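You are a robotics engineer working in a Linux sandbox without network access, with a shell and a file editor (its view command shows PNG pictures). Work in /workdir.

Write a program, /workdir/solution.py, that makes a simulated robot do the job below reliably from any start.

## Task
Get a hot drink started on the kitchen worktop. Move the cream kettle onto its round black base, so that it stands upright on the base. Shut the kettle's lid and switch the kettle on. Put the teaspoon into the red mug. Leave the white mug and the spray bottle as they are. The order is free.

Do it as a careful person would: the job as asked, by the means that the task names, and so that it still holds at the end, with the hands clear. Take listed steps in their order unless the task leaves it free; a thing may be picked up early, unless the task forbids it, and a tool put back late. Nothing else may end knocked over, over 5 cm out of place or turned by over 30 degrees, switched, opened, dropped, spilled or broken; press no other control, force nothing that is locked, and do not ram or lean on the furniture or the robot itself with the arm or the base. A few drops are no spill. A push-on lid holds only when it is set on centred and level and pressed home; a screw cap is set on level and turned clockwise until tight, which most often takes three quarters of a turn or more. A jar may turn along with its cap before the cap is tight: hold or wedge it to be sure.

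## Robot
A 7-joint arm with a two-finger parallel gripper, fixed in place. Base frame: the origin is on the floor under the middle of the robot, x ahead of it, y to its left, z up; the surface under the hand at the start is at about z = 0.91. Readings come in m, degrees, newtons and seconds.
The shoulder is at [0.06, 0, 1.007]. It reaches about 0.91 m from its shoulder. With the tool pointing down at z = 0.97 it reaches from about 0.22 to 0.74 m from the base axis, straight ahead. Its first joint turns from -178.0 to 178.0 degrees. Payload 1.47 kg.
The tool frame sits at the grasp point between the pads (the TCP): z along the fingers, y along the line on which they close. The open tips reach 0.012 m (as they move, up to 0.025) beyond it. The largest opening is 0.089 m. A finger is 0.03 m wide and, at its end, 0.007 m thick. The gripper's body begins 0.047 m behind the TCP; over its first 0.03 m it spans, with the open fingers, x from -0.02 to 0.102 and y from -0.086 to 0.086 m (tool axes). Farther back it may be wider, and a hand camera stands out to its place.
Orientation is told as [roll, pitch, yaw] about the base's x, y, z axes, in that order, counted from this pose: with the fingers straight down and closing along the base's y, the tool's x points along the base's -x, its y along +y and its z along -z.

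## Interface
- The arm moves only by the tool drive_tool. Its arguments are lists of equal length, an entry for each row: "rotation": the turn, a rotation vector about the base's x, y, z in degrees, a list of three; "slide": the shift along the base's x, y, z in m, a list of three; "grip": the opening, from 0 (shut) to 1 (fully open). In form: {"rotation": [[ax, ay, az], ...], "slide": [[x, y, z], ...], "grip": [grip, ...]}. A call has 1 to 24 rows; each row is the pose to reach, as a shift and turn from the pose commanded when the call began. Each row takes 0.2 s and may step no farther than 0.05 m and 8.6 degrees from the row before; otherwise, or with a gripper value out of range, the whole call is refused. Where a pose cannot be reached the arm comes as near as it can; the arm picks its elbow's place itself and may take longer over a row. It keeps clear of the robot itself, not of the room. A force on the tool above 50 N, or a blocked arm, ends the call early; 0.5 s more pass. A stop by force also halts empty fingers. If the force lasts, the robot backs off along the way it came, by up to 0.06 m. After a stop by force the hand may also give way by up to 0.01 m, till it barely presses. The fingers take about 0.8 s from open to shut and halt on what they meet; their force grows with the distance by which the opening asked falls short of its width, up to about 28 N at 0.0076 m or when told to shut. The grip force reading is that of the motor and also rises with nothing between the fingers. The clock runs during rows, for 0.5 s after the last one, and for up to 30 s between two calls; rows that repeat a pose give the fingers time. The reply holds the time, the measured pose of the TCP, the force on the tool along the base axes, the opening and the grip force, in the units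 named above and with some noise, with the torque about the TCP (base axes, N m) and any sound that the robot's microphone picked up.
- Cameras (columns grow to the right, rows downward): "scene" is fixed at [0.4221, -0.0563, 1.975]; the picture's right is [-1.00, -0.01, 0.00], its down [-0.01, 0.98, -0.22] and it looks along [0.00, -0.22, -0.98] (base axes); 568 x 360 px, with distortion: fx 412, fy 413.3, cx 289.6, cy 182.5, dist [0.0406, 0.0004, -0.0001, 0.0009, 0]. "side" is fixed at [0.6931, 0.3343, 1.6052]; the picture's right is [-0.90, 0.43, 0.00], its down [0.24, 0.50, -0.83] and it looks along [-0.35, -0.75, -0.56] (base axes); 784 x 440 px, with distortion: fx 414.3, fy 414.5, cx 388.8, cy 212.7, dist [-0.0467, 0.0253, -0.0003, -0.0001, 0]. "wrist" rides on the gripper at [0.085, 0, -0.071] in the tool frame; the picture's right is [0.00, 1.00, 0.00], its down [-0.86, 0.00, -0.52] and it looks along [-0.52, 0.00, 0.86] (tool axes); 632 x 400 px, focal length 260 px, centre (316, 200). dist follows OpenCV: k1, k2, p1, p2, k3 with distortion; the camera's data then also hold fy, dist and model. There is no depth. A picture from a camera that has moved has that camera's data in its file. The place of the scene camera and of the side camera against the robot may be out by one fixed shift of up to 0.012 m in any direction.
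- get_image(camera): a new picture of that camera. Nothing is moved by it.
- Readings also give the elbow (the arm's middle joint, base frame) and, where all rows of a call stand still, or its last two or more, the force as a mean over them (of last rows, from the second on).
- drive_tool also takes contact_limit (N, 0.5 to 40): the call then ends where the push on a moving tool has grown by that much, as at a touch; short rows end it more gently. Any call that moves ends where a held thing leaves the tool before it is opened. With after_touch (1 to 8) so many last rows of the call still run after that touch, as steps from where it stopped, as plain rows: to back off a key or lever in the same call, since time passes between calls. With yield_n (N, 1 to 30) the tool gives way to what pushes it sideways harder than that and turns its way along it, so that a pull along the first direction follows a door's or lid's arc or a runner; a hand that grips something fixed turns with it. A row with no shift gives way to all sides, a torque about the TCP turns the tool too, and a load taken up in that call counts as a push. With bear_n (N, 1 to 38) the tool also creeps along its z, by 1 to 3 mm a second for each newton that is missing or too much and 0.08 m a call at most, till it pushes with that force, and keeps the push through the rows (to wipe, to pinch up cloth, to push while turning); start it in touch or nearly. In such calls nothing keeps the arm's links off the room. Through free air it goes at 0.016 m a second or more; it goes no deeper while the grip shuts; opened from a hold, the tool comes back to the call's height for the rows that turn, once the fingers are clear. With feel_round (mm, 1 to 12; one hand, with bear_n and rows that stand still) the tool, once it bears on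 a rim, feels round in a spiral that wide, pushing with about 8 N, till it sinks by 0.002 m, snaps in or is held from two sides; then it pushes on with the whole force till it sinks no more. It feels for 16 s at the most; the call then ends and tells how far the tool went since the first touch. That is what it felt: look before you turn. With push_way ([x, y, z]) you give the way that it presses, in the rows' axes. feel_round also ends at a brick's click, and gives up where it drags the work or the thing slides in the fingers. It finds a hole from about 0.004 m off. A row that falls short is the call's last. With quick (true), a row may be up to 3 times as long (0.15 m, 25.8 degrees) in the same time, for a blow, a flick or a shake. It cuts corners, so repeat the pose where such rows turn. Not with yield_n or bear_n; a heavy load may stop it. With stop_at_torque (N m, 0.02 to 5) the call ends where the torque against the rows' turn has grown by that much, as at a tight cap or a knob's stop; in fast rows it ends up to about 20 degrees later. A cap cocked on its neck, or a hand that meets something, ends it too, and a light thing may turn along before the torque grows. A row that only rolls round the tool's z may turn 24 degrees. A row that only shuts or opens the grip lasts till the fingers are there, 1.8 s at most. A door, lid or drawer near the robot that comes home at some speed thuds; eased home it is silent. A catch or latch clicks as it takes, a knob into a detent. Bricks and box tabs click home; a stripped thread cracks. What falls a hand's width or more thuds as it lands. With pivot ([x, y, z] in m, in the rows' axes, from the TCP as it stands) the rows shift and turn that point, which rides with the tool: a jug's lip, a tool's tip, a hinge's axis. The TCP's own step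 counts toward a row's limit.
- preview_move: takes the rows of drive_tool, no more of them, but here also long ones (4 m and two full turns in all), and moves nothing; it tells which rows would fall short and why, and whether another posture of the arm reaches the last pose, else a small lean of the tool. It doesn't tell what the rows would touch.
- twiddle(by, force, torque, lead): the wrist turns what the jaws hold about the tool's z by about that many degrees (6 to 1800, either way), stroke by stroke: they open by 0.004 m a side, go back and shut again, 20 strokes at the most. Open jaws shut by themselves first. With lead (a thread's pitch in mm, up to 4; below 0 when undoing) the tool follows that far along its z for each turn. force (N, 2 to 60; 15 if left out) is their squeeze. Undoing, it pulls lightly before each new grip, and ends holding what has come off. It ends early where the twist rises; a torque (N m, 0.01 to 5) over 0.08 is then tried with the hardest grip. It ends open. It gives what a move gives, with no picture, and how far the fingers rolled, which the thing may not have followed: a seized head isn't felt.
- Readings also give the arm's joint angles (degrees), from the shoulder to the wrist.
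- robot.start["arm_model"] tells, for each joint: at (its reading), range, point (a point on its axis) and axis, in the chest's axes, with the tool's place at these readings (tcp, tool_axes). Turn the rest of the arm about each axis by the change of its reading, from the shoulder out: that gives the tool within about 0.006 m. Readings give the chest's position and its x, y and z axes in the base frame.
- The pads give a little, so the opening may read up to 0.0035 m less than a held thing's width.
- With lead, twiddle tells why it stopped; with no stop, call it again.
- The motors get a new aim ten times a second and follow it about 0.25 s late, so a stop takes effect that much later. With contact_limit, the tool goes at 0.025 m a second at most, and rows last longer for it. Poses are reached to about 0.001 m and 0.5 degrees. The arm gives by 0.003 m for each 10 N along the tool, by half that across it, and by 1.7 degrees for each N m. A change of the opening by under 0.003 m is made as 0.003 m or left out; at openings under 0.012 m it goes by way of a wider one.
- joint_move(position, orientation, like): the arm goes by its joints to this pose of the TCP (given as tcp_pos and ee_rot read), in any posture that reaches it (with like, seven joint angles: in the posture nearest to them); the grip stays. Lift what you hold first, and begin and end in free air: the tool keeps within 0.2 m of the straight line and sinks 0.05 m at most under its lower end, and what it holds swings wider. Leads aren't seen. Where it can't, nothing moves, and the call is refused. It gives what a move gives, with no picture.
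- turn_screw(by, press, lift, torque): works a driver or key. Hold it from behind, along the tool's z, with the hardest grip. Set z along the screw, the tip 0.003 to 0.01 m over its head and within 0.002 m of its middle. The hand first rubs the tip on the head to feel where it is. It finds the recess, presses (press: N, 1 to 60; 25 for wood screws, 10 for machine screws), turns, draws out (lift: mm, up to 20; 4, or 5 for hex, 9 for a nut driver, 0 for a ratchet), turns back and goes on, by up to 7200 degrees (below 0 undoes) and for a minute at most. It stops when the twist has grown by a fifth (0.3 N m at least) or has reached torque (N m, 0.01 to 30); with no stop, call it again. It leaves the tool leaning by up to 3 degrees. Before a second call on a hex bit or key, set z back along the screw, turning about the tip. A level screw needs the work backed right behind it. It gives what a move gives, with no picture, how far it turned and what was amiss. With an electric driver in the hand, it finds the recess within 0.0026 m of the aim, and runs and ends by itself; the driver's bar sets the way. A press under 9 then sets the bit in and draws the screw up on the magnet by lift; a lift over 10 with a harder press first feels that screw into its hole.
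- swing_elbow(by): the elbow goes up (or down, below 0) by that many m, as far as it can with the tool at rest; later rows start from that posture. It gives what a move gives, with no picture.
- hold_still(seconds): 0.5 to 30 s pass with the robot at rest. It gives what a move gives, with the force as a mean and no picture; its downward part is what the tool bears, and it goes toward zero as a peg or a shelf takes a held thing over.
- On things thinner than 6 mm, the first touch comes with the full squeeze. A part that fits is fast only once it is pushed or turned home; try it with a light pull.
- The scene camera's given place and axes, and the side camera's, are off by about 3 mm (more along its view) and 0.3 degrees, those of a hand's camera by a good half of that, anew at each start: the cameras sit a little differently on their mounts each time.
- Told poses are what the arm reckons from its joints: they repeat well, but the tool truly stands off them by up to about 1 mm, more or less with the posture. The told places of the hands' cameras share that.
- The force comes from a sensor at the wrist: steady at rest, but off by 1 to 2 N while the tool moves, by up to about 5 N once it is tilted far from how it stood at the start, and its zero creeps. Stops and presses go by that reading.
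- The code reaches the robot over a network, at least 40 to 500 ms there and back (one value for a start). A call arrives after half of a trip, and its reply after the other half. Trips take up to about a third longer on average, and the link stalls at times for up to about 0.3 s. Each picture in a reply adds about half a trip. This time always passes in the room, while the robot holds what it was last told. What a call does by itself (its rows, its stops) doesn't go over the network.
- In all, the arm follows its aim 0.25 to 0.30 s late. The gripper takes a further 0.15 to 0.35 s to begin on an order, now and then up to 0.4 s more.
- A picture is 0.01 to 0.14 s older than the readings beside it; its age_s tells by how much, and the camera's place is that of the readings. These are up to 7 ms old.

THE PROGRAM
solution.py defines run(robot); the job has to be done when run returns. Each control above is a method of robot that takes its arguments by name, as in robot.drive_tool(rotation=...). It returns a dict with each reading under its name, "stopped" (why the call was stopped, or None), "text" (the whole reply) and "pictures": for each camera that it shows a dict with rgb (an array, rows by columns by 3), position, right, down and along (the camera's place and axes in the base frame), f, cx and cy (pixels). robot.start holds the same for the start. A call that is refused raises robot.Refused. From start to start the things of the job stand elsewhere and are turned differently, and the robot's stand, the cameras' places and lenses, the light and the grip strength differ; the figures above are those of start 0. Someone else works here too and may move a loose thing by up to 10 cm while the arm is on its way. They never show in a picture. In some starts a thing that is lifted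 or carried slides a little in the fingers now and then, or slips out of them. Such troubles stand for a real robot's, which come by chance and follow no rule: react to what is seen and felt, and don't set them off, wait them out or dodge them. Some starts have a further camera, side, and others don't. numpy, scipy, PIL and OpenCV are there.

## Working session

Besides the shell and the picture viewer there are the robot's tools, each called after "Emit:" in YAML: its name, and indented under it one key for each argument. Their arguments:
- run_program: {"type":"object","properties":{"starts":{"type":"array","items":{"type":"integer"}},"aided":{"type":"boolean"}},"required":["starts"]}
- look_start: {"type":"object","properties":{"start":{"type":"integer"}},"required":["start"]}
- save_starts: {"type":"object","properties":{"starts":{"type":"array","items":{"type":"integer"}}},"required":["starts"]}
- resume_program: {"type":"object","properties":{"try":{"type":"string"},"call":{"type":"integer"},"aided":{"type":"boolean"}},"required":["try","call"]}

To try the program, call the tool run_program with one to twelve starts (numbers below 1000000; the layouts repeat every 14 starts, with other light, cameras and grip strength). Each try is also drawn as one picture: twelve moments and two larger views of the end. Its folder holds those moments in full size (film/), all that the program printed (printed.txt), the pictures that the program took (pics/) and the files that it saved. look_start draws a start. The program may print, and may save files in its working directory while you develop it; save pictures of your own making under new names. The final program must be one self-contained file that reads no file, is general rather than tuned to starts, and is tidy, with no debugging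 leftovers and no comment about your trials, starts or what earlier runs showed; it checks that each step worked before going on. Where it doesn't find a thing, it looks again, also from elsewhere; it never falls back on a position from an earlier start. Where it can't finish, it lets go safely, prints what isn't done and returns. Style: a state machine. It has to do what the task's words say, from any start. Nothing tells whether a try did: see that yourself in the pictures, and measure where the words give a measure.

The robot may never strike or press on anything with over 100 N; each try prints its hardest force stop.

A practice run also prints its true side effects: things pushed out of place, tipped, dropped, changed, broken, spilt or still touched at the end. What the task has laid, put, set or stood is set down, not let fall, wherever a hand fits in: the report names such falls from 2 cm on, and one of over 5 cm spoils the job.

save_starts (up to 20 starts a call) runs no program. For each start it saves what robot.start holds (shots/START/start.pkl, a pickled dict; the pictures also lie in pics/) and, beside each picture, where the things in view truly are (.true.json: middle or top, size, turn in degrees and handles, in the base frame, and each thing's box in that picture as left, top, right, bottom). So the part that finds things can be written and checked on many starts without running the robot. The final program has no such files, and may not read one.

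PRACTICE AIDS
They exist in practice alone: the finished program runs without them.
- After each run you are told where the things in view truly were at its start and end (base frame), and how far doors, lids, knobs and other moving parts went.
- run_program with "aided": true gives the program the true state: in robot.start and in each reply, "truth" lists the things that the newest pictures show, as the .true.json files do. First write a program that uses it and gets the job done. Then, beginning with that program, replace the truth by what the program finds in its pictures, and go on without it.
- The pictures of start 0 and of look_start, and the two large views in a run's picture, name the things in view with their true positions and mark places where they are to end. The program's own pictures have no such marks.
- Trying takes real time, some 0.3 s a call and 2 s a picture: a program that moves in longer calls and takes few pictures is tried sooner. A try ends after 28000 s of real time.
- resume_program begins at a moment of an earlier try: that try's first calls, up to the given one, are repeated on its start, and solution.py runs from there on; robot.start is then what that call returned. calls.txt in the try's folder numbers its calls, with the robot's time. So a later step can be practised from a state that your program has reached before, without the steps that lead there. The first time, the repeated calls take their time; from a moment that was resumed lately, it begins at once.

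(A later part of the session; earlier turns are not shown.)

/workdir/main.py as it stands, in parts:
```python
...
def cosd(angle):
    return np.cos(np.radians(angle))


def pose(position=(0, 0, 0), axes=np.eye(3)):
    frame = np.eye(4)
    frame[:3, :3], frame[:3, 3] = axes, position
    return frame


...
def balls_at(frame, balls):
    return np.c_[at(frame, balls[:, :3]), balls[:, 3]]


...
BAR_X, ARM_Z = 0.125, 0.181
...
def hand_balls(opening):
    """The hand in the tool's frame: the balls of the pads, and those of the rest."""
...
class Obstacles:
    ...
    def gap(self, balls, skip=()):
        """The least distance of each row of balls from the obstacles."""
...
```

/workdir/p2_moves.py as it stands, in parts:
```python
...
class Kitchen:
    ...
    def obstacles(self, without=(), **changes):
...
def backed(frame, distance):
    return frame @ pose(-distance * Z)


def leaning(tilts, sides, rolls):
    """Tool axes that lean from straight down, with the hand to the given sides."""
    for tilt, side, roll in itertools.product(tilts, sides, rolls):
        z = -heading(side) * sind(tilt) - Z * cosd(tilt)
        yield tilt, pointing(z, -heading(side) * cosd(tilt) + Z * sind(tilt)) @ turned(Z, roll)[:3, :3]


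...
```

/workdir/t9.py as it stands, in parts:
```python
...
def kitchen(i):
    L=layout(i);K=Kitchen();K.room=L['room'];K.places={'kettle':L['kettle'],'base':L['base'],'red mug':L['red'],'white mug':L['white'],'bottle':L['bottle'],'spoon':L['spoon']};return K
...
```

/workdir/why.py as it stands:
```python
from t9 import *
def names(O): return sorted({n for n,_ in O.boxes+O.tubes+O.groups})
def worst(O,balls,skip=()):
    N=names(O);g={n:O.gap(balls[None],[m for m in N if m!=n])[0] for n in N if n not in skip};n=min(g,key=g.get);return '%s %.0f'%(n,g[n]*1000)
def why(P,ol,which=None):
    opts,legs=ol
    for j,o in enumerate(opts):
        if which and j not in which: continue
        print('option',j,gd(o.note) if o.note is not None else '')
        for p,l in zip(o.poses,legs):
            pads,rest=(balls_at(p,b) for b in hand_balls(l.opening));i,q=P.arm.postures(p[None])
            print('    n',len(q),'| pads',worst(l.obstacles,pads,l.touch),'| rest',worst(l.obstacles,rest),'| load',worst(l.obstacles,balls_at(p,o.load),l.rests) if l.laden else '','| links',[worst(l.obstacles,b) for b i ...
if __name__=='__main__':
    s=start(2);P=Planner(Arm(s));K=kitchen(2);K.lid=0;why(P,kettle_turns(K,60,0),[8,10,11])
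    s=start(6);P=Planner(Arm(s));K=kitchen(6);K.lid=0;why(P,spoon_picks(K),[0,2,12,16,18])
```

```bash
cd /workdir && cat > t12.py <<'E'
from why import *
K=kitchen(0);K.lid=0;O=K.obstacles();N=names(O)
for pitch in (36,42,48,54):
  for op,off in ((.056,0),(.046,0),(.046,.003),(.044,.003)):
    _,axes=next(leaning([90-pitch],[-90],[0]));grip=backed(pose((BAR_X+off,0,ARM_Z-0.033/cosd(pitch)-0.004),axes),.005);p=K.places['kettle']@grip
    pads,rest=(balls_at(p,b) for b in hand_balls(op));g=O.gap(rest[:,None]);k=np.argmin(g)
    print(pitch,op,off,'pads',worst(O,pads),'rest',worst(O,rest),hand_balls(op)[1][k],np.sort(g)[:3]*1000)
E
python3 t12.py; sed -i 's/^ROLL=0/ROLL=180/' exp_spoon.py; cp exp_spoon.py solution.py
```

```text
36 0.056 0 pads handle 12 rest kettle 2 [ 0.    -0.067 -0.055  0.008] [ 1.758 10.322 20.36 ]
36 0.046 0 pads handle 10 rest kettle 3 [ 0.    -0.063 -0.051  0.008] [ 2.681 13.166 15.718]
36 0.046 0.003 pads handle 7 rest kettle 5 [ 0.    -0.063 -0.051  0.008] [ 5.112 12.002 18.202]
36 0.044 0.003 pads handle 6 rest kettle 5 [ 0.    -0.063 -0.051  0.008] [ 5.488 11.273 17.271]
42 0.056 0 pads kettle 14 rest kettle -1 [ 0.    -0.067 -0.055  0.008] [-0.734  9.701 17.76 ]
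42 0.046 0 pads handle 10 rest kettle 1 [ 0.    -0.063 -0.051  0.008] [ 0.531 13.006 14.801]
42 0.046 0.003 pads handle 7 rest kettle 3 [ 0.    -0.063 -0.051  0.008] [ 3.03  11.381 17.341]
42 0.044 0.003 pads handle 6 rest kettle 3 [ 0.    -0.063 -0.051  0.008] [ 3.456 10.625 16.413]
48 0.056 0 pads kettle 13 rest kettle -3 [ 0.    -0.067 -0.055  0.008] [-3.373  9.119 12.325]
48 0.046 0 pads handle 11 rest kettle -2 [ 0.    -0.063 -0.051  0.008] [-1.733 12.325 13.585]
48 0.046 0.003 pads handle 8 rest kettle 1 [ 0.    -0.063 -0.051  0.008] [ 0.842 11.376 12.18 ]
48 0.044 0.003 pads handle 8 rest kettle 1 [ 0.    -0.063 -0.051  0.008] [ 1.322 10.661 12.18 ]
54 0.056 0 pads kettle 13 rest kettle -6 [ 0.    -0.067 -0.055  0.008] [-6.053  5.987  8.109]
54 0.046 0 pads handle 10 rest kettle -4 [ 0.    -0.063 -0.051  0.008] [-4.019  5.987  8.109]
54 0.046 0.003 pads handle 7 rest kettle -1 [ 0.    -0.063 -0.051  0.008] [-1.363  5.822  8.73 ]
54 0.044 0.003 pads handle 6 rest kettle -1 [ 0.    -0.063 -0.051  0.008] [-0.825  5.822  8.73 ]
```

Emit:
resume_program:
  try: "013_start0"
  call: 80
  aided: true

```text
start 0: the program ran to its end; ended at 265 s after 92 calls; force stops 0; side effects: kettle base was pushed out of place; kettle was dropped, not set down; kettle was let fall 5 cm into its place; picture: runs/015_start0/film.png
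truly, at the start (base frame, m): kettle middle [0.495, -0.493, 1.008], turned 148.0 degrees; kettle base top [0.298, -0.63, 0.927], turned -66.0 degrees; kettle lid middle [0.476, -0.482, 1.166], turned to 81.9 degrees (shut 0.0, open 82.0); kettle switch middle [0.526, -0.398, 0.932], turned to -0.0 degrees (shut 0.0, open 14.0); teaspoon middle [0.376, -0.107, 0.917], turned -165.0 degrees; mug middle [0.596, -0.154, 0.957], turned -46.0 degrees; tea bag middle [0.284, -0.241, 0.915]; mug middle [0.424, -0.254, 0.957], turned -95.0 degrees
truly, at the end (base frame, m): kettle middle [0.287, -0.419, 1.008], turned 119.0 degrees; kettle base top [0.162, -0.763, 0.912], turned -53.0 degrees; kettle lid middle [0.3, -0.443, 1.109], turned to -0.0 degrees (shut 0.0, open 82.0); kettle switch middle [0.361, -0.351, 0.932], turned to 0.0 degrees (shut 0.0, open 14.0); teaspoon middle [0.376, -0.107, 0.917], turned -165.0 degrees; mug middle [0.596, -0.154, 0.957], turned -46.0 degrees; mug middle [0.424, -0.254, 0.957], turned -95.0 degrees; tea bag middle [0.284, -0.241, 0.915]; spray bottle middle [0.679, -0.396, 1.045], turned -135.0 degrees; spray bottle trigger middle [0.705, -0.37, 1.135], turned to -0.0 degrees (shut 0.0, open 20.0); top drawer middle [0.317, -0.428, 0.787], slid to 0.0 (shut 0.0, open 0.475)
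truly, parts that move: kettle lid turns from 0 (shut) to 82 (open) degrees: 81.9 at the start, -0 to 81.9 on the way, -0 at the end; kettle switch turns from 0 (shut) to 14 (open) degrees: -0 at the start, -0 to -0 on the way, 0 at the end; socket switch turns from -7 (shut) to 7 (open) degrees: -7 at the start, -7 to -7 on the way, -7 at the end; second socket switch turns from -7 (shut) to 7 (open) degrees: 7 at the start, 7 to 7 on the way, 7 at the end; spray bottle trigger turns from 0 (shut) to 20 (open) degrees: -0 at the start, -0 to -0 on the way, -0 at the end; top drawer slides from 0 (shut) to 475 (open) mm: 0 at the start, 0 to 0 on the way, 0 at the end; second drawer slides from 0 (shut) to 475 (open) mm: 0 at the start, 0 to 0 on the way, 0 at the end; microwave door turns from 0 (shut) to 100 (open) degrees: 0 at the start, 0 to 0 on the way, 0 at the end
tilt 15 along -0.036 op 0.03 extra 0 
    touch w29.9 F0.2 z51.0 c(0 0) foot0/14 tilt0 yaw+0
    shut w0.0 F0.2 z51.0 c(0 0) foot0/14 tilt0 yaw+0
    up w0.0 F0.0 z66.2 c(0 0) foot0/14 tilt0 yaw+0
    high w0.0 F0.1 z90.5 c(0 0) foot0/14 tilt0 yaw+0
tilt 5 along -0.036 op 0.03 extra 0 
    touch w29.9 F0.4 z60.8 c(0 0) foot0/14 tilt0 yaw+0
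    shut w0.0 F0.4 z60.9 c(0 0) foot0/14 tilt0 yaw+0
    up w0.0 F0.4 z75.7 c(0 0) foot0/14 tilt0 yaw+0
    high w0.0 F0.2 z101.3 c(0 0) foot0/14 tilt0 yaw+0
tilt 5 along -0.02 op 0.03 extra 0 
    touch w29.9 F0.5 z61.0 c(0 0) foot0/14 tilt0 yaw+0
    shut w0.0 F0.5 z61.0 c(0 0) foot0/14 tilt0 yaw+0
    up w0.0 F0.3 z76.1 c(0 0) foot0/14 tilt0 yaw+0
    high w0.0 F0.4 z101.4 c(0 0) foot0/14 tilt0 yaw+0
tilt 15 along -0.02 op 0.03 extra 0 
    touch w29.9 F0.2 z61.6 c(0 0) foot0/14 tilt0 yaw+0
    shut w0.0 F0.3 z61.6 c(0 0) foot0/14 tilt0 yaw+0
    up w0.0 F0.1 z76.6 c(0 0) foot0/14 tilt0 yaw+0
    high w0.0 F0.1 z101.6 c(0 0) foot0/14 tilt0 yaw+0
tilt 15 along -0.005 op 0.03 extra 0 
    touch w29.9 F0.3 z61.6 c(0 0) foot0/14 tilt0 yaw+0
    shut w0.0 F0.3 z61.6 c(0 0) foot0/14 tilt0 yaw+0
    up w0.0 F-0.1 z76.7 c(0 0) foot0/14 tilt0 yaw+0
    high w0.0 F-0.1 z101.7 c(0 0) foot0/14 tilt0 yaw+0
tilt 27 along -0.02 op 0.03 extra 0 
    touch w29.9 F-0.1 z62.4 c(0 0) foot0/14 tilt0 yaw+0
    shut w0.0 F-0.1 z62.4 c(0 0) foot0/14 tilt0 yaw+0
    up w0.0 F-0.3 z77.6 c(0 0) foot0/14 tilt0 yaw+0
    high w0.0 F-0.2 z101.8 c(0 0) foot0/14 tilt0 yaw+0
tilt 0 along -0.01 op 0.03 extra 0 
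    touch w29.9 F0.4 z60.7 c(0 0) foot0/14 tilt0 yaw+0
    shut w0.0 F0.3 z59.8 c(0 0) foot0/14 tilt0 yaw+0
    up w0.0 F0.3 z75.2 c(0 0) foot0/14 tilt0 yaw+0
    high w0.0 F0.2 z100.4 c(0 0) foot0/14 tilt0 yaw+0
tilt 15 along -0.05 op 0.03 extra 0 
    touch w29.9 F-0.1 z85.6 c(0 0) foot0/14 tilt0 yaw+0
    shut w0.0 F-0.1 z85.6 c(0 0) foot0/14 tilt0 yaw+0
    up w0.0 F-0.2 z101.1 c(0 0) foot0/14 tilt0 yaw+0
    high w0.0 F-0.2 z125.3 c(0 0) foot0/14 tilt0 yaw+0
tilt 15 along -0.036 op 0.02 extra 0 
    touch w20.1 F0.2 z85.8 c(0 0) foot0/14 tilt0 yaw+0
    shut w0.0 F0.2 z85.8 c(0 0) foot0/14 tilt0 yaw+0
    up w0.0 F-0.4 z101.1 c(0 0) foot0/14 tilt0 yaw+0
    high w0.0 F-0.2 z125.6 c(0 0) foot0/14 tilt0 yaw+0
```

```bash
cd /workdir && cat $(ls -d runs/* | tail -1)/printed.txt | cut -c1-220
```

```text
tilt 15 along -0.036 op 0.03 extra 0 
    touch w29.9 F0.2 z51.0 c(0 0) foot0/14 tilt0 yaw+0
    shut w0.0 F0.2 z51.0 c(0 0) foot0/14 tilt0 yaw+0
    up w0.0 F0.0 z66.2 c(0 0) foot0/14 tilt0 yaw+0
    high w0.0 F0.1 z90.5 c(0 0) foot0/14 tilt0 yaw+0
tilt 5 along -0.036 op 0.03 extra 0 
    touch w29.9 F0.4 z60.8 c(0 0) foot0/14 tilt0 yaw+0
    shut w0.0 F0.4 z60.9 c(0 0) foot0/14 tilt0 yaw+0
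    up w0.0 F0.4 z75.7 c(0 0) foot0/14 tilt0 yaw+0
    high w0.0 F0.2 z101.3 c(0 0) foot0/14 tilt0 yaw+0
tilt 5 along -0.02 op 0.03 extra 0 
    touch w29.9 F0.5 z61.0 c(0 0) foot0/14 tilt0 yaw+0
    shut w0.0 F0.5 z61.0 c(0 0) foot0/14 tilt0 yaw+0
    up w0.0 F0.3 z76.1 c(0 0) foot0/14 tilt0 yaw+0
    high w0.0 F0.4 z101.4 c(0 0) foot0/14 tilt0 yaw+0
tilt 15 along -0.02 op 0.03 extra 0 
    touch w29.9 F0.2 z61.6 c(0 0) foot0/14 tilt0 yaw+0
    shut w0.0 F0.3 z61.6 c(0 0) foot0/14 tilt0 yaw+0
    up w0.0 F0.1 z76.6 c(0 0) foot0/14 tilt0 yaw+0
    high w0.0 F0.1 z101.6 c(0 0) foot0/14 tilt0 yaw+0
tilt 15 along -0.005 op 0.03 extra 0 
    touch w29.9 F0.3 z61.6 c(0 0) foot0/14 tilt0 yaw+0
    shut w0.0 F0.3 z61.6 c(0 0) foot0/14 tilt0 yaw+0
    up w0.0 F-0.1 z76.7 c(0 0) foot0/14 tilt0 yaw+0
    high w0.0 F-0.1 z101.7 c(0 0) foot0/14 tilt0 yaw+0
tilt 27 along -0.02 op 0.03 extra 0 
    touch w29.9 F-0.1 z62.4 c(0 0) foot0/14 tilt0 yaw+0
    shut w0.0 F-0.1 z62.4 c(0 0) foot0/14 tilt0 yaw+0
    up w0.0 F-0.3 z77.6 c(0 0) foot0/14 tilt0 yaw+0
    high w0.0 F-0.2 z101.8 c(0 0) foot0/14 tilt0 yaw+0
tilt 0 along -0.01 op 0.03 extra 0 
    touch w29.9 F0.4 z60.7 c(0 0) foot0/14 tilt0 yaw+0
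    shut w0.0 F0.3 z59.8 c(0 0) foot0/14 tilt0 yaw+0
    up w0.0 F0.3 z75.2 c(0 0) foot0/14 tilt0 yaw+0
    high w0.0 F0.2 z100.4 c(0 0) foot0/14 tilt0 yaw+0
tilt 15 along -0.05 op 0.03 extra 0 
    touch w29.9 F-0.1 z85.6 c(0 0) foot0/14 tilt0 yaw+0
    shut w0.0 F-0.1 z85.6 c(0 0) foot0/14 tilt0 yaw+0
    up w0.0 F-0.2 z101.1 c(0 0) foot0/14 tilt0 yaw+0
    high w0.0 F-0.2 z125.3 c(0 0) foot0/14 tilt0 yaw+0
tilt 15 along -0.036 op 0.02 extra 0 
    touch w20.1 F0.2 z85.8 c(0 0) foot0/14 tilt0 yaw+0
    shut w0.0 F0.2 z85.8 c(0 0) foot0/14 tilt0 yaw+0
    up w0.0 F-0.4 z101.1 c(0 0) foot0/14 tilt0 yaw+0
    high w0.0 F-0.2 z125.6 c(0 0) foot0/14 tilt0 yaw+0
```

```bash
cd /workdir && ls && cat p1_core.py
```

```text
__pycache__
arm.py
build.sh
dev_aided.py
devlib.py
devtruth.py
exp_grip.py
exp_spoon.py
hand.py
last.sh
main.py
mont.py
p1_core.py
p2_moves.py
p4_job.py
pics
runs
shots
solution.py
start0
t1.py
t10.py
t11.py
t12.py
t2.py
t3.py
t4.py
t5.py
t6.py
t7.py
t8.py
t9.py
v
why.py
"""Put the teaspoon into the red mug, move the kettle onto its base, shut its lid, switch it on.

A state machine (class Job) does the steps. Things are found by fitting simple shape models to the
pictures. Every move is chosen from many candidates, each simulated with a model of the arm and room.
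Units are metres and degrees; poses are 4 x 4 matrices in the robot's base frame.
"""
import copy
import itertools
from collections import namedtuple

import cv2
import numpy as np
from scipy.optimize import minimize
from scipy.spatial.transform import Rotation

X, Y, Z = np.eye(3)
TOP = 0.91
FULL_OPENING = 0.0888


class Trouble(Exception):
    """A step did not go as expected."""


# ---------------------------------------------------------------- geometry

def unit(v):
    return v / np.linalg.norm(v, axis=-1, keepdims=True)


def heading(angle):
    angle = np.radians(angle)
    return np.stack([np.cos(angle), np.sin(angle), 0 * angle], -1)


def bearing(v):
    return np.degrees(np.arctan2(v[..., 1], v[..., 0]))


def wrap(angle):
    return (angle + 180) % 360 - 180


def sind(angle):
    return np.sin(np.radians(angle))


def cosd(angle):
    return np.cos(np.radians(angle))


def pose(position=(0, 0, 0), axes=np.eye(3)):
    frame = np.eye(4)
    frame[:3, :3], frame[:3, 3] = axes, position
    return frame


def turned(axis, angle):
    return pose(axes=Rotation.from_rotvec(axis * angle, degrees=True).as_matrix())


def pointing(z, x):
    """Axes with the given z, and with x as near the given one as can be."""
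    z = unit(z)
    x = unit(x - z * (x @ z))
    return np.stack([x, np.cross(z, x), z], 1)


def standing(x, y, yaw=0.0, z=TOP):
    return pose((x, y, z)) @ turned(Z, yaw)


def at(frame, points):
    return np.asarray(points) @ frame[:3, :3].T + frame[:3, 3]


def apart(a, b):
    """The level distance between two frames."""
    return float(np.linalg.norm(a[:2, 3] - b[:2, 3]))


def yaw_of(frame):
    return float(bearing(frame[:3, 0]))


def turn_between(a, b):
    """The rotation vectors (radians) that take the frames a to the frames b."""
    return Rotation.from_matrix(b[..., :3, :3] @ np.swapaxes(a[..., :3, :3], -1, -2)).as_rotvec()


def between(a, b, part):
    """The frames that lie this part of the way from a to b."""
    out = a + (b - a) * part
    out[..., :3, :3] = Rotation.from_rotvec(turn_between(a, b) * part).as_matrix() @ a[..., :3, :3]
    return out


def steps_needed(a, b, shift, turn):
    far = np.linalg.norm(b[..., :3, 3] - a[..., :3, 3], axis=-1).max() / shift
    wide = np.degrees(np.linalg.norm(turn_between(a, b), axis=-1)).max() / turn
    return max(1, int(np.ceil(max(far, wide))))


def beads(radius, *corners, gap=None):
    """Balls (x, y, z, r) strung along a line through the corners."""
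    points = [np.array(corners[0], float)]
    for a, b in zip(corners, corners[1:]):
        count = int(np.ceil(np.linalg.norm(np.subtract(b, a)) / (gap or radius)))
        points += list(np.linspace(a, b, count + 1)[1:])
    return np.c_[points, np.full(len(points), radius)]


def balls_at(frame, balls):
    return np.c_[at(frame, balls[:, :3]), balls[:, 3]]


# ---------------------------------------------------------------- shapes

# The room's frame is at the worktop's front right corner: x to the wall, y to the sink.
DEPTH = 0.62
SINK = ((0.09, 0.775), (0.595, 1.365))
FURNITURE = {
    "top": ((0, -0.7, -1), (0.7, 2.4, 0)),
    "wall": ((0.605, -1.5, -1), (1.5, 2.5, 2)),
    "cupboards": ((0.275, -0.01, 0.55), (0.7, 2.5, 2)),
    "microwave": ((0.10, -0.62, -0.1), (0.53, -0.09, 0.25)),
    "tap": ((0.32, 0.96, 0), (0.6, 1.12, 0.35)),
}

FLAT = ("top", "wall", "base", "spoon", "switch")

# The kettle's frame is in the middle of its foot, with x towards the handle.
KETTLE_WALL = ((0.012, 0.0775), (0.03, 0.078), (0.19, 0.0625))
HANDLE = ((0.06, 0, 0.181), (0.1, 0, 0.181), (0.117, 0, 0.173), (0.125, 0, 0.155), (0.125, 0, 0.07),
          (0.119, 0, 0.056), (0.104, 0, 0.047), (0.072, 0, 0.041))
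HANDLE_RADIUS = 0.0115
BAR_X, ARM_Z = 0.125, 0.181
LID_HINGE, LID_OPEN = np.array([0.0616, 0, 0.199]), 82.0
KNOB = np.array([-0.0745, 0, 0.026])
SWITCH_SIDE, SWITCH_ON = -60.0, 14.0
SWITCH_HINGE, PADDLE = np.array([0.0723, 0, 0.022]), np.array([0.041, 0, 0.004])
KETTLE_WEIGHT = 14.0
BASE_RADIUS, BASE_RIM, BASE_FLOOR = 0.0895, 0.023, 0.017
MUG_RADIUS, MUG_HEIGHT, MUG_FLOOR = 0.039, 0.095, 0.008
MUG_HANDLE = ((0.038, 0, 0.078), (0.058, 0, 0.079), (0.071, 0, 0.062), (0.064, 0, 0.038), (0.038, 0, 0.024))

# The teaspoon's frame is on the worktop under its middle, with x towards the bowl.
SPOON_END, SPOON_NECK, SPOON_TIP = np.array([[-0.069, 0, 0.002], [0.026, 0, 0.011], [0.071, 0, 0.008]])
SPOON_BALLS = np.vstack([beads(0.006, SPOON_END, SPOON_NECK, gap=0.015), beads(0.013, (0.04, 0, 0.008), (0.058, 0, 0.007))])
KETTLE_BALLS = np.vstack([beads(0.082, (0, 0, 0.02), (0, 0, 0.13), gap=0.04), beads(0.02, (-0.062, 0, 0.19)),
                          beads(0.068, (0.045, 0, 0.255)), beads(0.016, *HANDLE[2:6], gap=0.04),
                          beads(0.018, 0.112 * heading(SWITCH_SIDE) + 0.02 * Z)])


def lid_frame(angle):
    return pose(LID_HINGE) @ turned(Y, angle)


def switch_frame(angle):
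    return turned(Z, SWITCH_SIDE) @ pose(SWITCH_HINGE) @ turned(Y, angle)


def tip_reach(opening):
    """How far the finger tips stand beyond the TCP."""
    return np.interp(opening, [0, 0.03, 0.06, FULL_OPENING], [0.025, 0.025, 0.0215, 0.012])


def hand_balls(opening):
    """The hand in the tool's frame: the balls of the pads, and those of the rest."""
    tip, half = tip_reach(opening), opening / 2
    knuckle = [np.interp(opening, [0, 0.045, FULL_OPENING], v) for v in ([0.045, 0.063, 0.079], [-0.044, -0.051, -0.068])]
    pads, rest = [], []
    for side in (-1, 1):
        for x in (-0.009, 0.009):
            pads.append(beads(0.0065, (x, side * (half + 0.005), tip - 0.006), (x, side * (half + 0.006), tip - 0.032), gap=0.014))
        rest.append(beads(0.012, (0, side * (half + 0.009), tip - 0.046)))
        rest.append(beads(0.008, (0, side * knuckle[0], knuckle[1])))
        rest.append(beads(0.028, (0, side * 0.029, -0.072)))
        rest.append(beads(0.036, (0, side * 0.019, -0.105)))
    rest += [beads(0.026, (0, 0, -0.07)), beads(0.048, (0, 0, -0.145)), beads(0.028, (-0.04, 0, -0.101)),
             beads(0.021, (0.093, 0, -0.083)), beads(0.012, (0.068, 0, -0.104), (0.048, 0, -0.117), gap=0.03)]
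    return np.vstack(pads), np.vstack(rest)


def lowest_tip(axes):
    """The middle of the shut fingers' lowest edge, from the TCP."""
    slope = np.clip(axes[2, :2] / 0.08, -1, 1)
    return axes @ np.r_[-slope * (0.015, 0.007), tip_reach(0)]


# ---------------------------------------------------------------- the arm

# Balls round each link, from the shoulder, with all joints at zero.
LINKS = {
    1: beads(0.054, (0, 0, 0), (0, 0.072, 0), (0, 0.07, 0.12), (0, 0, 0.17), gap=0.075),
    2: beads(0.056, (0.02, 0, 0.22), (0.0525, 0.012, 0.293), gap=0.09),
    3: beads(0.051, (0.0525, -0.072, 0.293), (-0.025, -0.072, 0.38), (-0.025, 0, 0.38), (-0.025, 0, 0.44), gap=0.065),
    4: beads(0.046, (-0.025, 0, 0.49), (-0.025, -0.065, 0.575), (-0.025, -0.068, 0.6355), gap=0.065),
    5: np.vstack([beads(0.05, (-0.025, 0.005, 0.6355), (-0.101, 0, 0.63), gap=0.04),
                  beads(0.046, (-0.101, 0, 0.605), (-0.101, 0, 0.7), gap=0.05)]),
}
LINK_OF = np.concatenate([[link] * len(balls) for link, balls in LINKS.items()])
# The robot's own column, and its mast with the head: x, y, inner and outer radius, foot and top.
ROBOT_POSTS = [(0.06, 0, -1, 0.07, 0, 0.93), (-0.115, 0.165, -1, 0.04, 0, 1.6), (-0.09, 0.17, -1, 0.12, 1.5, 1.8)]


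class Arm:
    """Kinematics for many postures at once."""

    def __init__(self, start):
        model = start["arm_model"]
        chest = pose(start["chest position"], np.transpose(start["chest axes"]))
        self.low, self.high = np.transpose(model["range"])
        self.points = at(chest, model["point"])
        self.axes = unit(np.array(model["axis"]) @ chest[:3, :3].T)
        self.tool = chest @ pose(model["tcp"], Rotation.from_matrix(np.transpose(model["tool_axes"])).as_matrix())
        links, tool = self.forward(-np.array([model["at"]]))
        self.points, self.axes = (v[0] for v in self.joint_lines(links))
        self.tool, self.shoulder = tool[0], self.points[1]

    def forward(self, q):
        """How far each link has moved from the zero posture, and the tool's pose."""
        cross = np.cross(np.eye(3), self.axes[:, None])
        angle = np.radians(q)[..., None, None]
        links = np.zeros(q.shape + (4, 4))
        links[..., :3, :3] = np.eye(3) + np.sin(angle) * cross + (1 - np.cos(angle)) * (cross @ cross)
        links[..., :3, 3] = self.points - (links[..., :3, :3] @ self.points[..., None])[..., 0]
        links[..., 3, 3] = 1
        for joint in range(1, 7):
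            links[:, joint] = links[:, joint - 1] @ links[:, joint]
        return links, links[:, 6] @ self.tool

    def joint_lines(self, links):
        points = (links[..., :3, :3] @ self.points[..., None])[..., 0] + links[..., :3, 3]
        return points, (links[..., :3, :3] @ self.axes[..., None])[..., 0]

    def solve(self, goals, q, rounds):
        """Go to the goals by the least joint motion, as the robot does. Gives postures and what is left."""
        for remaining in range(rounds, -1, -1):
            links, tool = self.forward(q)
            error = np.c_[goals[:, :3, 3] - tool[:, :3, 3], 0.3 * turn_between(tool, goals)]
            if not remaining:
                return q, np.linalg.norm(error, axis=1)
            points, axes = self.joint_lines(links)
            rates = np.concatenate([np.cross(axes, tool[:, None, :3, 3] - points), 0.3 * axes], 2)
            square = rates.transpose(0, 2, 1) @ rates + 5e-5 * np.eye(6)
            step = np.degrees(rates @ np.linalg.solve(square, error[..., None]))[..., 0]
            q = q + step / np.maximum(1, np.abs(step).max(1, keepdims=True) / 25)

    def postures(self, goals):
        """Postures for each goal, with the elbow and wrist either way. Gives the goals' indices too."""
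        ways = list(itertools.product((0, -35, 35, -70, 70), (-1, 1)))
        index = np.repeat(np.arange(len(goals)), len(ways))
        swing, flip = np.tile(np.transpose(ways), len(goals))
        goals = goals[index]
        wrist = goals[:, :3, 3] - 0.25 * goals[:, :3, 2] - self.shoulder
        reach = np.linalg.norm(wrist, axis=1)
        bend = 2 * np.degrees(np.arccos(np.clip(reach / 0.68, 0, 0.97)))
        lean = 80 - np.degrees(np.arcsin(wrist[:, 2] / reach)) - bend / 2
        q = np.zeros((len(goals), 7))
        q[:, :4] = np.c_[bearing(wrist) + swing * np.where(lean > 0, 0.7, 1), lean, -swing, bend + 22]
        left = self.forward(q)[0][:, 3, :3, :3].transpose(0, 2, 1) @ goals[:, :3, :3] @ self.tool[:3, :3].T
        q[:, 4] = bearing(flip[:, None] * left[:, :, 2])
        q[:, 5] = flip * np.degrees(np.arccos(np.clip(left[:, 2, 2], -1, 1)))
        q[:, 6] = bearing(flip[:, None] * left[:, 2] * (-1, 1, 1))
        q, error = self.solve(goals, q, 10)
        q = wrap(q)
        good = (error < 5e-4) & (self.slack(q) > 0)
        return index[good], q[good]

    def slack(self, q):
        """How far the postures keep from the joints' ends and from an elbow that is stretched, folded or low."""
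        ends = np.minimum(q - self.low, self.high - q).min(1) - 6
        swing = np.abs(sind(q[:, 1]) * sind(q[:, 2]))
        return np.min([ends, q[:, 3] - 32, 166 - q[:, 3], 2 * (q[:, 1] + 48), 80 * (0.52 - swing)], 0)

    def balls(self, q, *riders):
        """Balls round the links, and the given balls of the tool's frame, for each posture."""
        links, tool = self.forward(q)

        def carried(frames, balls):
            balls = np.broadcast_to(balls, (len(q),) + balls.shape[-2:])
            centres = balls[..., :3] @ frames[:, :3, :3].transpose(0, 2, 1) + frames[:, None, :3, 3]
            return np.concatenate([centres, balls[..., 3:]], -1)
        own = [carried(links[:, link], balls + np.r_[self.shoulder, 0]) for link, balls in LINKS.items()]
        return [np.concatenate(own, 1)] + [carried(tool, balls) for balls in riders]


# ---------------------------------------------------------------- obstacles and planning

class Obstacles:
    """Named boxes in the room's frame, upright tubes and groups of balls."""

    def __init__(self, room):
        self.into_room = np.linalg.inv(room)
        self.boxes = list(FURNITURE.items())
        self.tubes, self.groups = [], []

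    def add_tube(self, name, frame, outer, foot, top, inner=-1):
        self.tubes.append((name, (*frame[:2, 3], inner, outer, frame[2, 3] + foot, frame[2, 3] + top)))

    def add_balls(self, name, frame, balls):
        self.groups.append((name, balls_at(frame, balls)))

    def add_kettle(self, frame, lid):
        for radius, top in ((0.078, 0.07), (0.073, 0.11), (0.069, 0.15), (0.066, 0.2)):
            self.add_tube("kettle", frame, radius, 0, top)
        self.add_balls("kettle", frame, beads(0.016, (-0.064, 0, 0.185)))
        self.add_balls("handle", frame, beads(HANDLE_RADIUS, *HANDLE, gap=0.018))
        self.add_balls("switch", frame @ switch_frame(0), beads(0.013, PADDLE - 0.006 * Z))
        disc = [(x - 0.062, y, 0.002, 0.014) for x in np.arange(-0.04, 0.05, 0.02) for y in np.arange(-0.05, 0.06, 0.02)
                if np.hypot(x, y) < 0.056]
        self.add_balls("lid", frame @ lid_frame(lid), np.vstack([disc, beads(0.014, KNOB - 0.01 * Z)]))

    def gap(self, balls, skip=()):
        """The least distance of each row of balls from the obstacles."""
        local = at(self.into_room, balls[..., :3])
        least = np.full(balls.shape[:-1], 1.0)
        for name, (low, high) in self.boxes:
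            if name not in skip:
                out = np.maximum(low - local, local - high)
                least = np.minimum(least, np.linalg.norm(np.maximum(out, 0), axis=-1) + np.minimum(out.max(-1), 0))
        gaps = [(least - balls[..., 3]).min(-1)]
        gaps += [tube_gap(balls, tube) for name, tube in self.tubes if name not in skip]
        gaps += [ball_gap(balls, group[None]) for name, group in self.groups if name not in skip]
        return np.min(gaps, 0)


def tube_gap(balls, tube):
    x, y, inner, outer, foot, top = tube
    radius = np.hypot(balls[..., 0] - x, balls[..., 1] - y)
    across, up = np.maximum(inner - radius, radius - outer), np.maximum(foot - balls[..., 2], balls[..., 2] - top)
    distance = np.hypot(np.maximum(across, 0), np.maximum(up, 0)) + np.minimum(np.maximum(across, up), 0)
    return (distance - balls[..., 3]).min(-1)


def ball_gap(a, b):
    squares = (a[..., :3] ** 2).sum(-1)[:, :, None] + (b[..., :3] ** 2).sum(-1)[:, None] \
        - 2 * a[..., :3] @ b[..., :3].transpose(0, 2, 1)
    return (np.sqrt(np.maximum(squares, 0)) - a[..., 3][:, :, None] - b[..., 3][:, None]).min((1, 2))


# One stretch of a move. touch: what the pads may touch; near: what the hand may come close to;
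# laden: whether the option's load rides along; rests: what that load may touch.
Leg = namedtuple("Leg", "obstacles opening touch near laden rests", defaults=((), (), False, ()))
# One way of doing a move: a pose for the end of each leg, a cost, the load's balls in the tool's frame.
Option = namedtuple("Option", "poses cost load note", defaults=(0.0, None, None))
Plan = namedtuple("Plan", "poses first last score note")


class Planner:
    LINK_MARGIN, HAND_MARGIN, NEAR_MARGIN, LOAD_MARGIN = 0.015, 0.008, 0.001, 0.004

    def __init__(self, arm):
        self.arm = arm
        self.random = np.random.default_rng(0)

    def room_left(self, q, leg, load=None, load_margin=LOAD_MARGIN):
        """The clearance of each posture beyond the margins."""
        riders = hand_balls(leg.opening) + ((load,) if leg.laden else ())
        links, pads, rest, *carried = self.arm.balls(q, *riders)
        things = leg.obstacles
        hand = np.concatenate([pads[:, ::3], rest] + carried, 1)
        gaps = [things.gap(links) - self.LINK_MARGIN,
                things.gap(rest, leg.touch + leg.near) - self.HAND_MARGIN,
                things.gap(pads, leg.touch + leg.near) - self.HAND_MARGIN,
                tube_gap(np.concatenate([links[:, LINK_OF > 2], hand], 1), ROBOT_POSTS[0]) - 0.01,
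                ball_gap(hand, links[:, LINK_OF < 5]) - 0.005,
                ball_gap(links[:, LINK_OF == 5], links[:, LINK_OF < 3]) - 0.005]
        gaps += [tube_gap(np.concatenate([links, hand], 1), post) - 0.02 for post in ROBOT_POSTS[1:]]
        gaps += [things.gap(balls, leg.rests) - load_margin for balls in carried]
        gaps = np.min(gaps, 0)
        if leg.touch or leg.near:
            close = np.minimum(things.gap(rest), things.gap(pads, leg.touch)) - self.NEAR_MARGIN
            gaps = np.minimum(gaps, 4 * close)
        return gaps

    def simulate(self, poses, loads, legs, index, q):
        """Follow the options from these postures. Gives those that work, with their ends and scores."""
        first, gap, slack = q, np.full(len(q), 1.0), np.full(len(q), 180.0)
        for k, leg in enumerate(legs):
            before = max(k - 1, 0)
            count = steps_needed(poses[index, before], poses[index, k], 0.02, 6) if len(q) else 0
            load_margin = self.LOAD_MARGIN
            if leg.laden and count:
                # A load that begins close to something only has to get no closer.
                load = self.arm.balls(q[:1], loads[index[0]])[1]
                load_margin = min(load_margin, leg.obstacles.gap(load, leg.rests)[0] - 0.002)
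            for step in range(1, count + 1):
                goals = between(poses[index, before], poses[index, k], step / count)
                new, error = self.arm.solve(goals, q, 3)
                slack = np.minimum(slack, self.arm.slack(new))
                gap = np.minimum(gap, self.room_left(new, leg, loads[index] if leg.laden else None, load_margin))
                good = (error < 1e-3) & (np.abs(new - q).max(1) < 14) & (slack > 0) & (gap > 0)
                index, first, q, gap, slack = (v[good] for v in (index, first, new, gap, slack))
                if not len(q):
                    break
        return index, first, q, np.minimum(gap, 0.025) / 0.0125 + np.minimum(slack, 25) / 25

    def plans(self, options, legs, now, starts=None):
        """The options that work, best first. They begin in any posture, or in the given ones."""
        if not options:
            return []
        poses = np.array([option.poses for option in options])
        loads = np.array([option.load for option in options]) if options[0].load is not None else None
        if starts is None:
            index, q = self.arm.postures(poses[:, 0])
        else:
            index, q = np.arange(len(options)), np.broadcast_to(starts, (len(options), 7))
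        index, first, last, score = self.simulate(poses, loads, legs, index, q)
        score -= np.array([option.cost for option in options])[index] + np.linalg.norm(first - now, axis=1) / 250
        return [Plan(poses[index[k]], first[k], last[k], score[k], options[index[k]].note) for k in np.argsort(-score)]

    def free_lines(self, starts, ends, leg, load):
        """Which straight joint moves are free. Their ends may lie closer to things than their middles."""
        starts, ends = np.broadcast_arrays(np.atleast_2d(starts), np.atleast_2d(ends))
        length = np.abs(ends - starts).max(1)
        begin = min(0.0, self.room_left(starts[:1], leg, load)[0] - 0.002)
        alive = np.arange(len(starts))
        for part in self.random.permutation(np.linspace(0, 1, int(length.max() / 3) + 2)):
            q = starts[alive] + (ends[alive] - starts[alive]) * part
            along = length[alive]
            wanted = np.minimum(0.015, np.minimum(begin + 0.0008 * along * part, 0.0008 * along * (1 - part) - 0.002))
            alive = alive[self.room_left(q, leg, load) > wanted]
            if not len(alive):
                break
        return np.isin(np.arange(len(starts)), alive)

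    def route(self, start, goal, leg, load=None):
        """Postures that lead from start to goal in straight joint moves, or None."""
        if self.free_lines(start, goal, leg, load)[0]:
            return [goal]
        for spread in (15, 35):
            vias = start + (goal - start) * self.random.random((400, 1)) + self.random.normal(0, spread, (400, 7))
            vias[::2, 1] = self.random.uniform(-35, 5, 200)
            vias[::2, 3] = self.random.uniform(70, 130, 200)
            vias = vias[(self.arm.slack(vias) > 0) & (self.room_left(vias, leg, load) > 0.03)]
            if not len(vias):
                continue
            out, on = self.free_lines(start, vias, leg, load), self.free_lines(goal, vias, leg, load)
            to_via, from_via = (np.linalg.norm(vias - end, axis=1) for end in (start, goal))
            if (out & on).any():
                return [vias[np.argmin(np.where(out & on, to_via + from_via, np.inf))], goal]
            pairs = list(itertools.product(np.flatnonzero(out), np.flatnonzero(on)))
            pairs.sort(key=lambda p: to_via[p[0]] + np.linalg.norm(vias[p[0]] - vias[p[1]]) + from_via[p[1]])
            if pairs:
                a, b = np.transpose(pairs[:150])
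                free = np.flatnonzero(self.free_lines(vias[a], vias[b], leg, load))
                if len(free):
                    return [vias[a[free[0]]], vias[b[free[0]]], goal]
        return None
```

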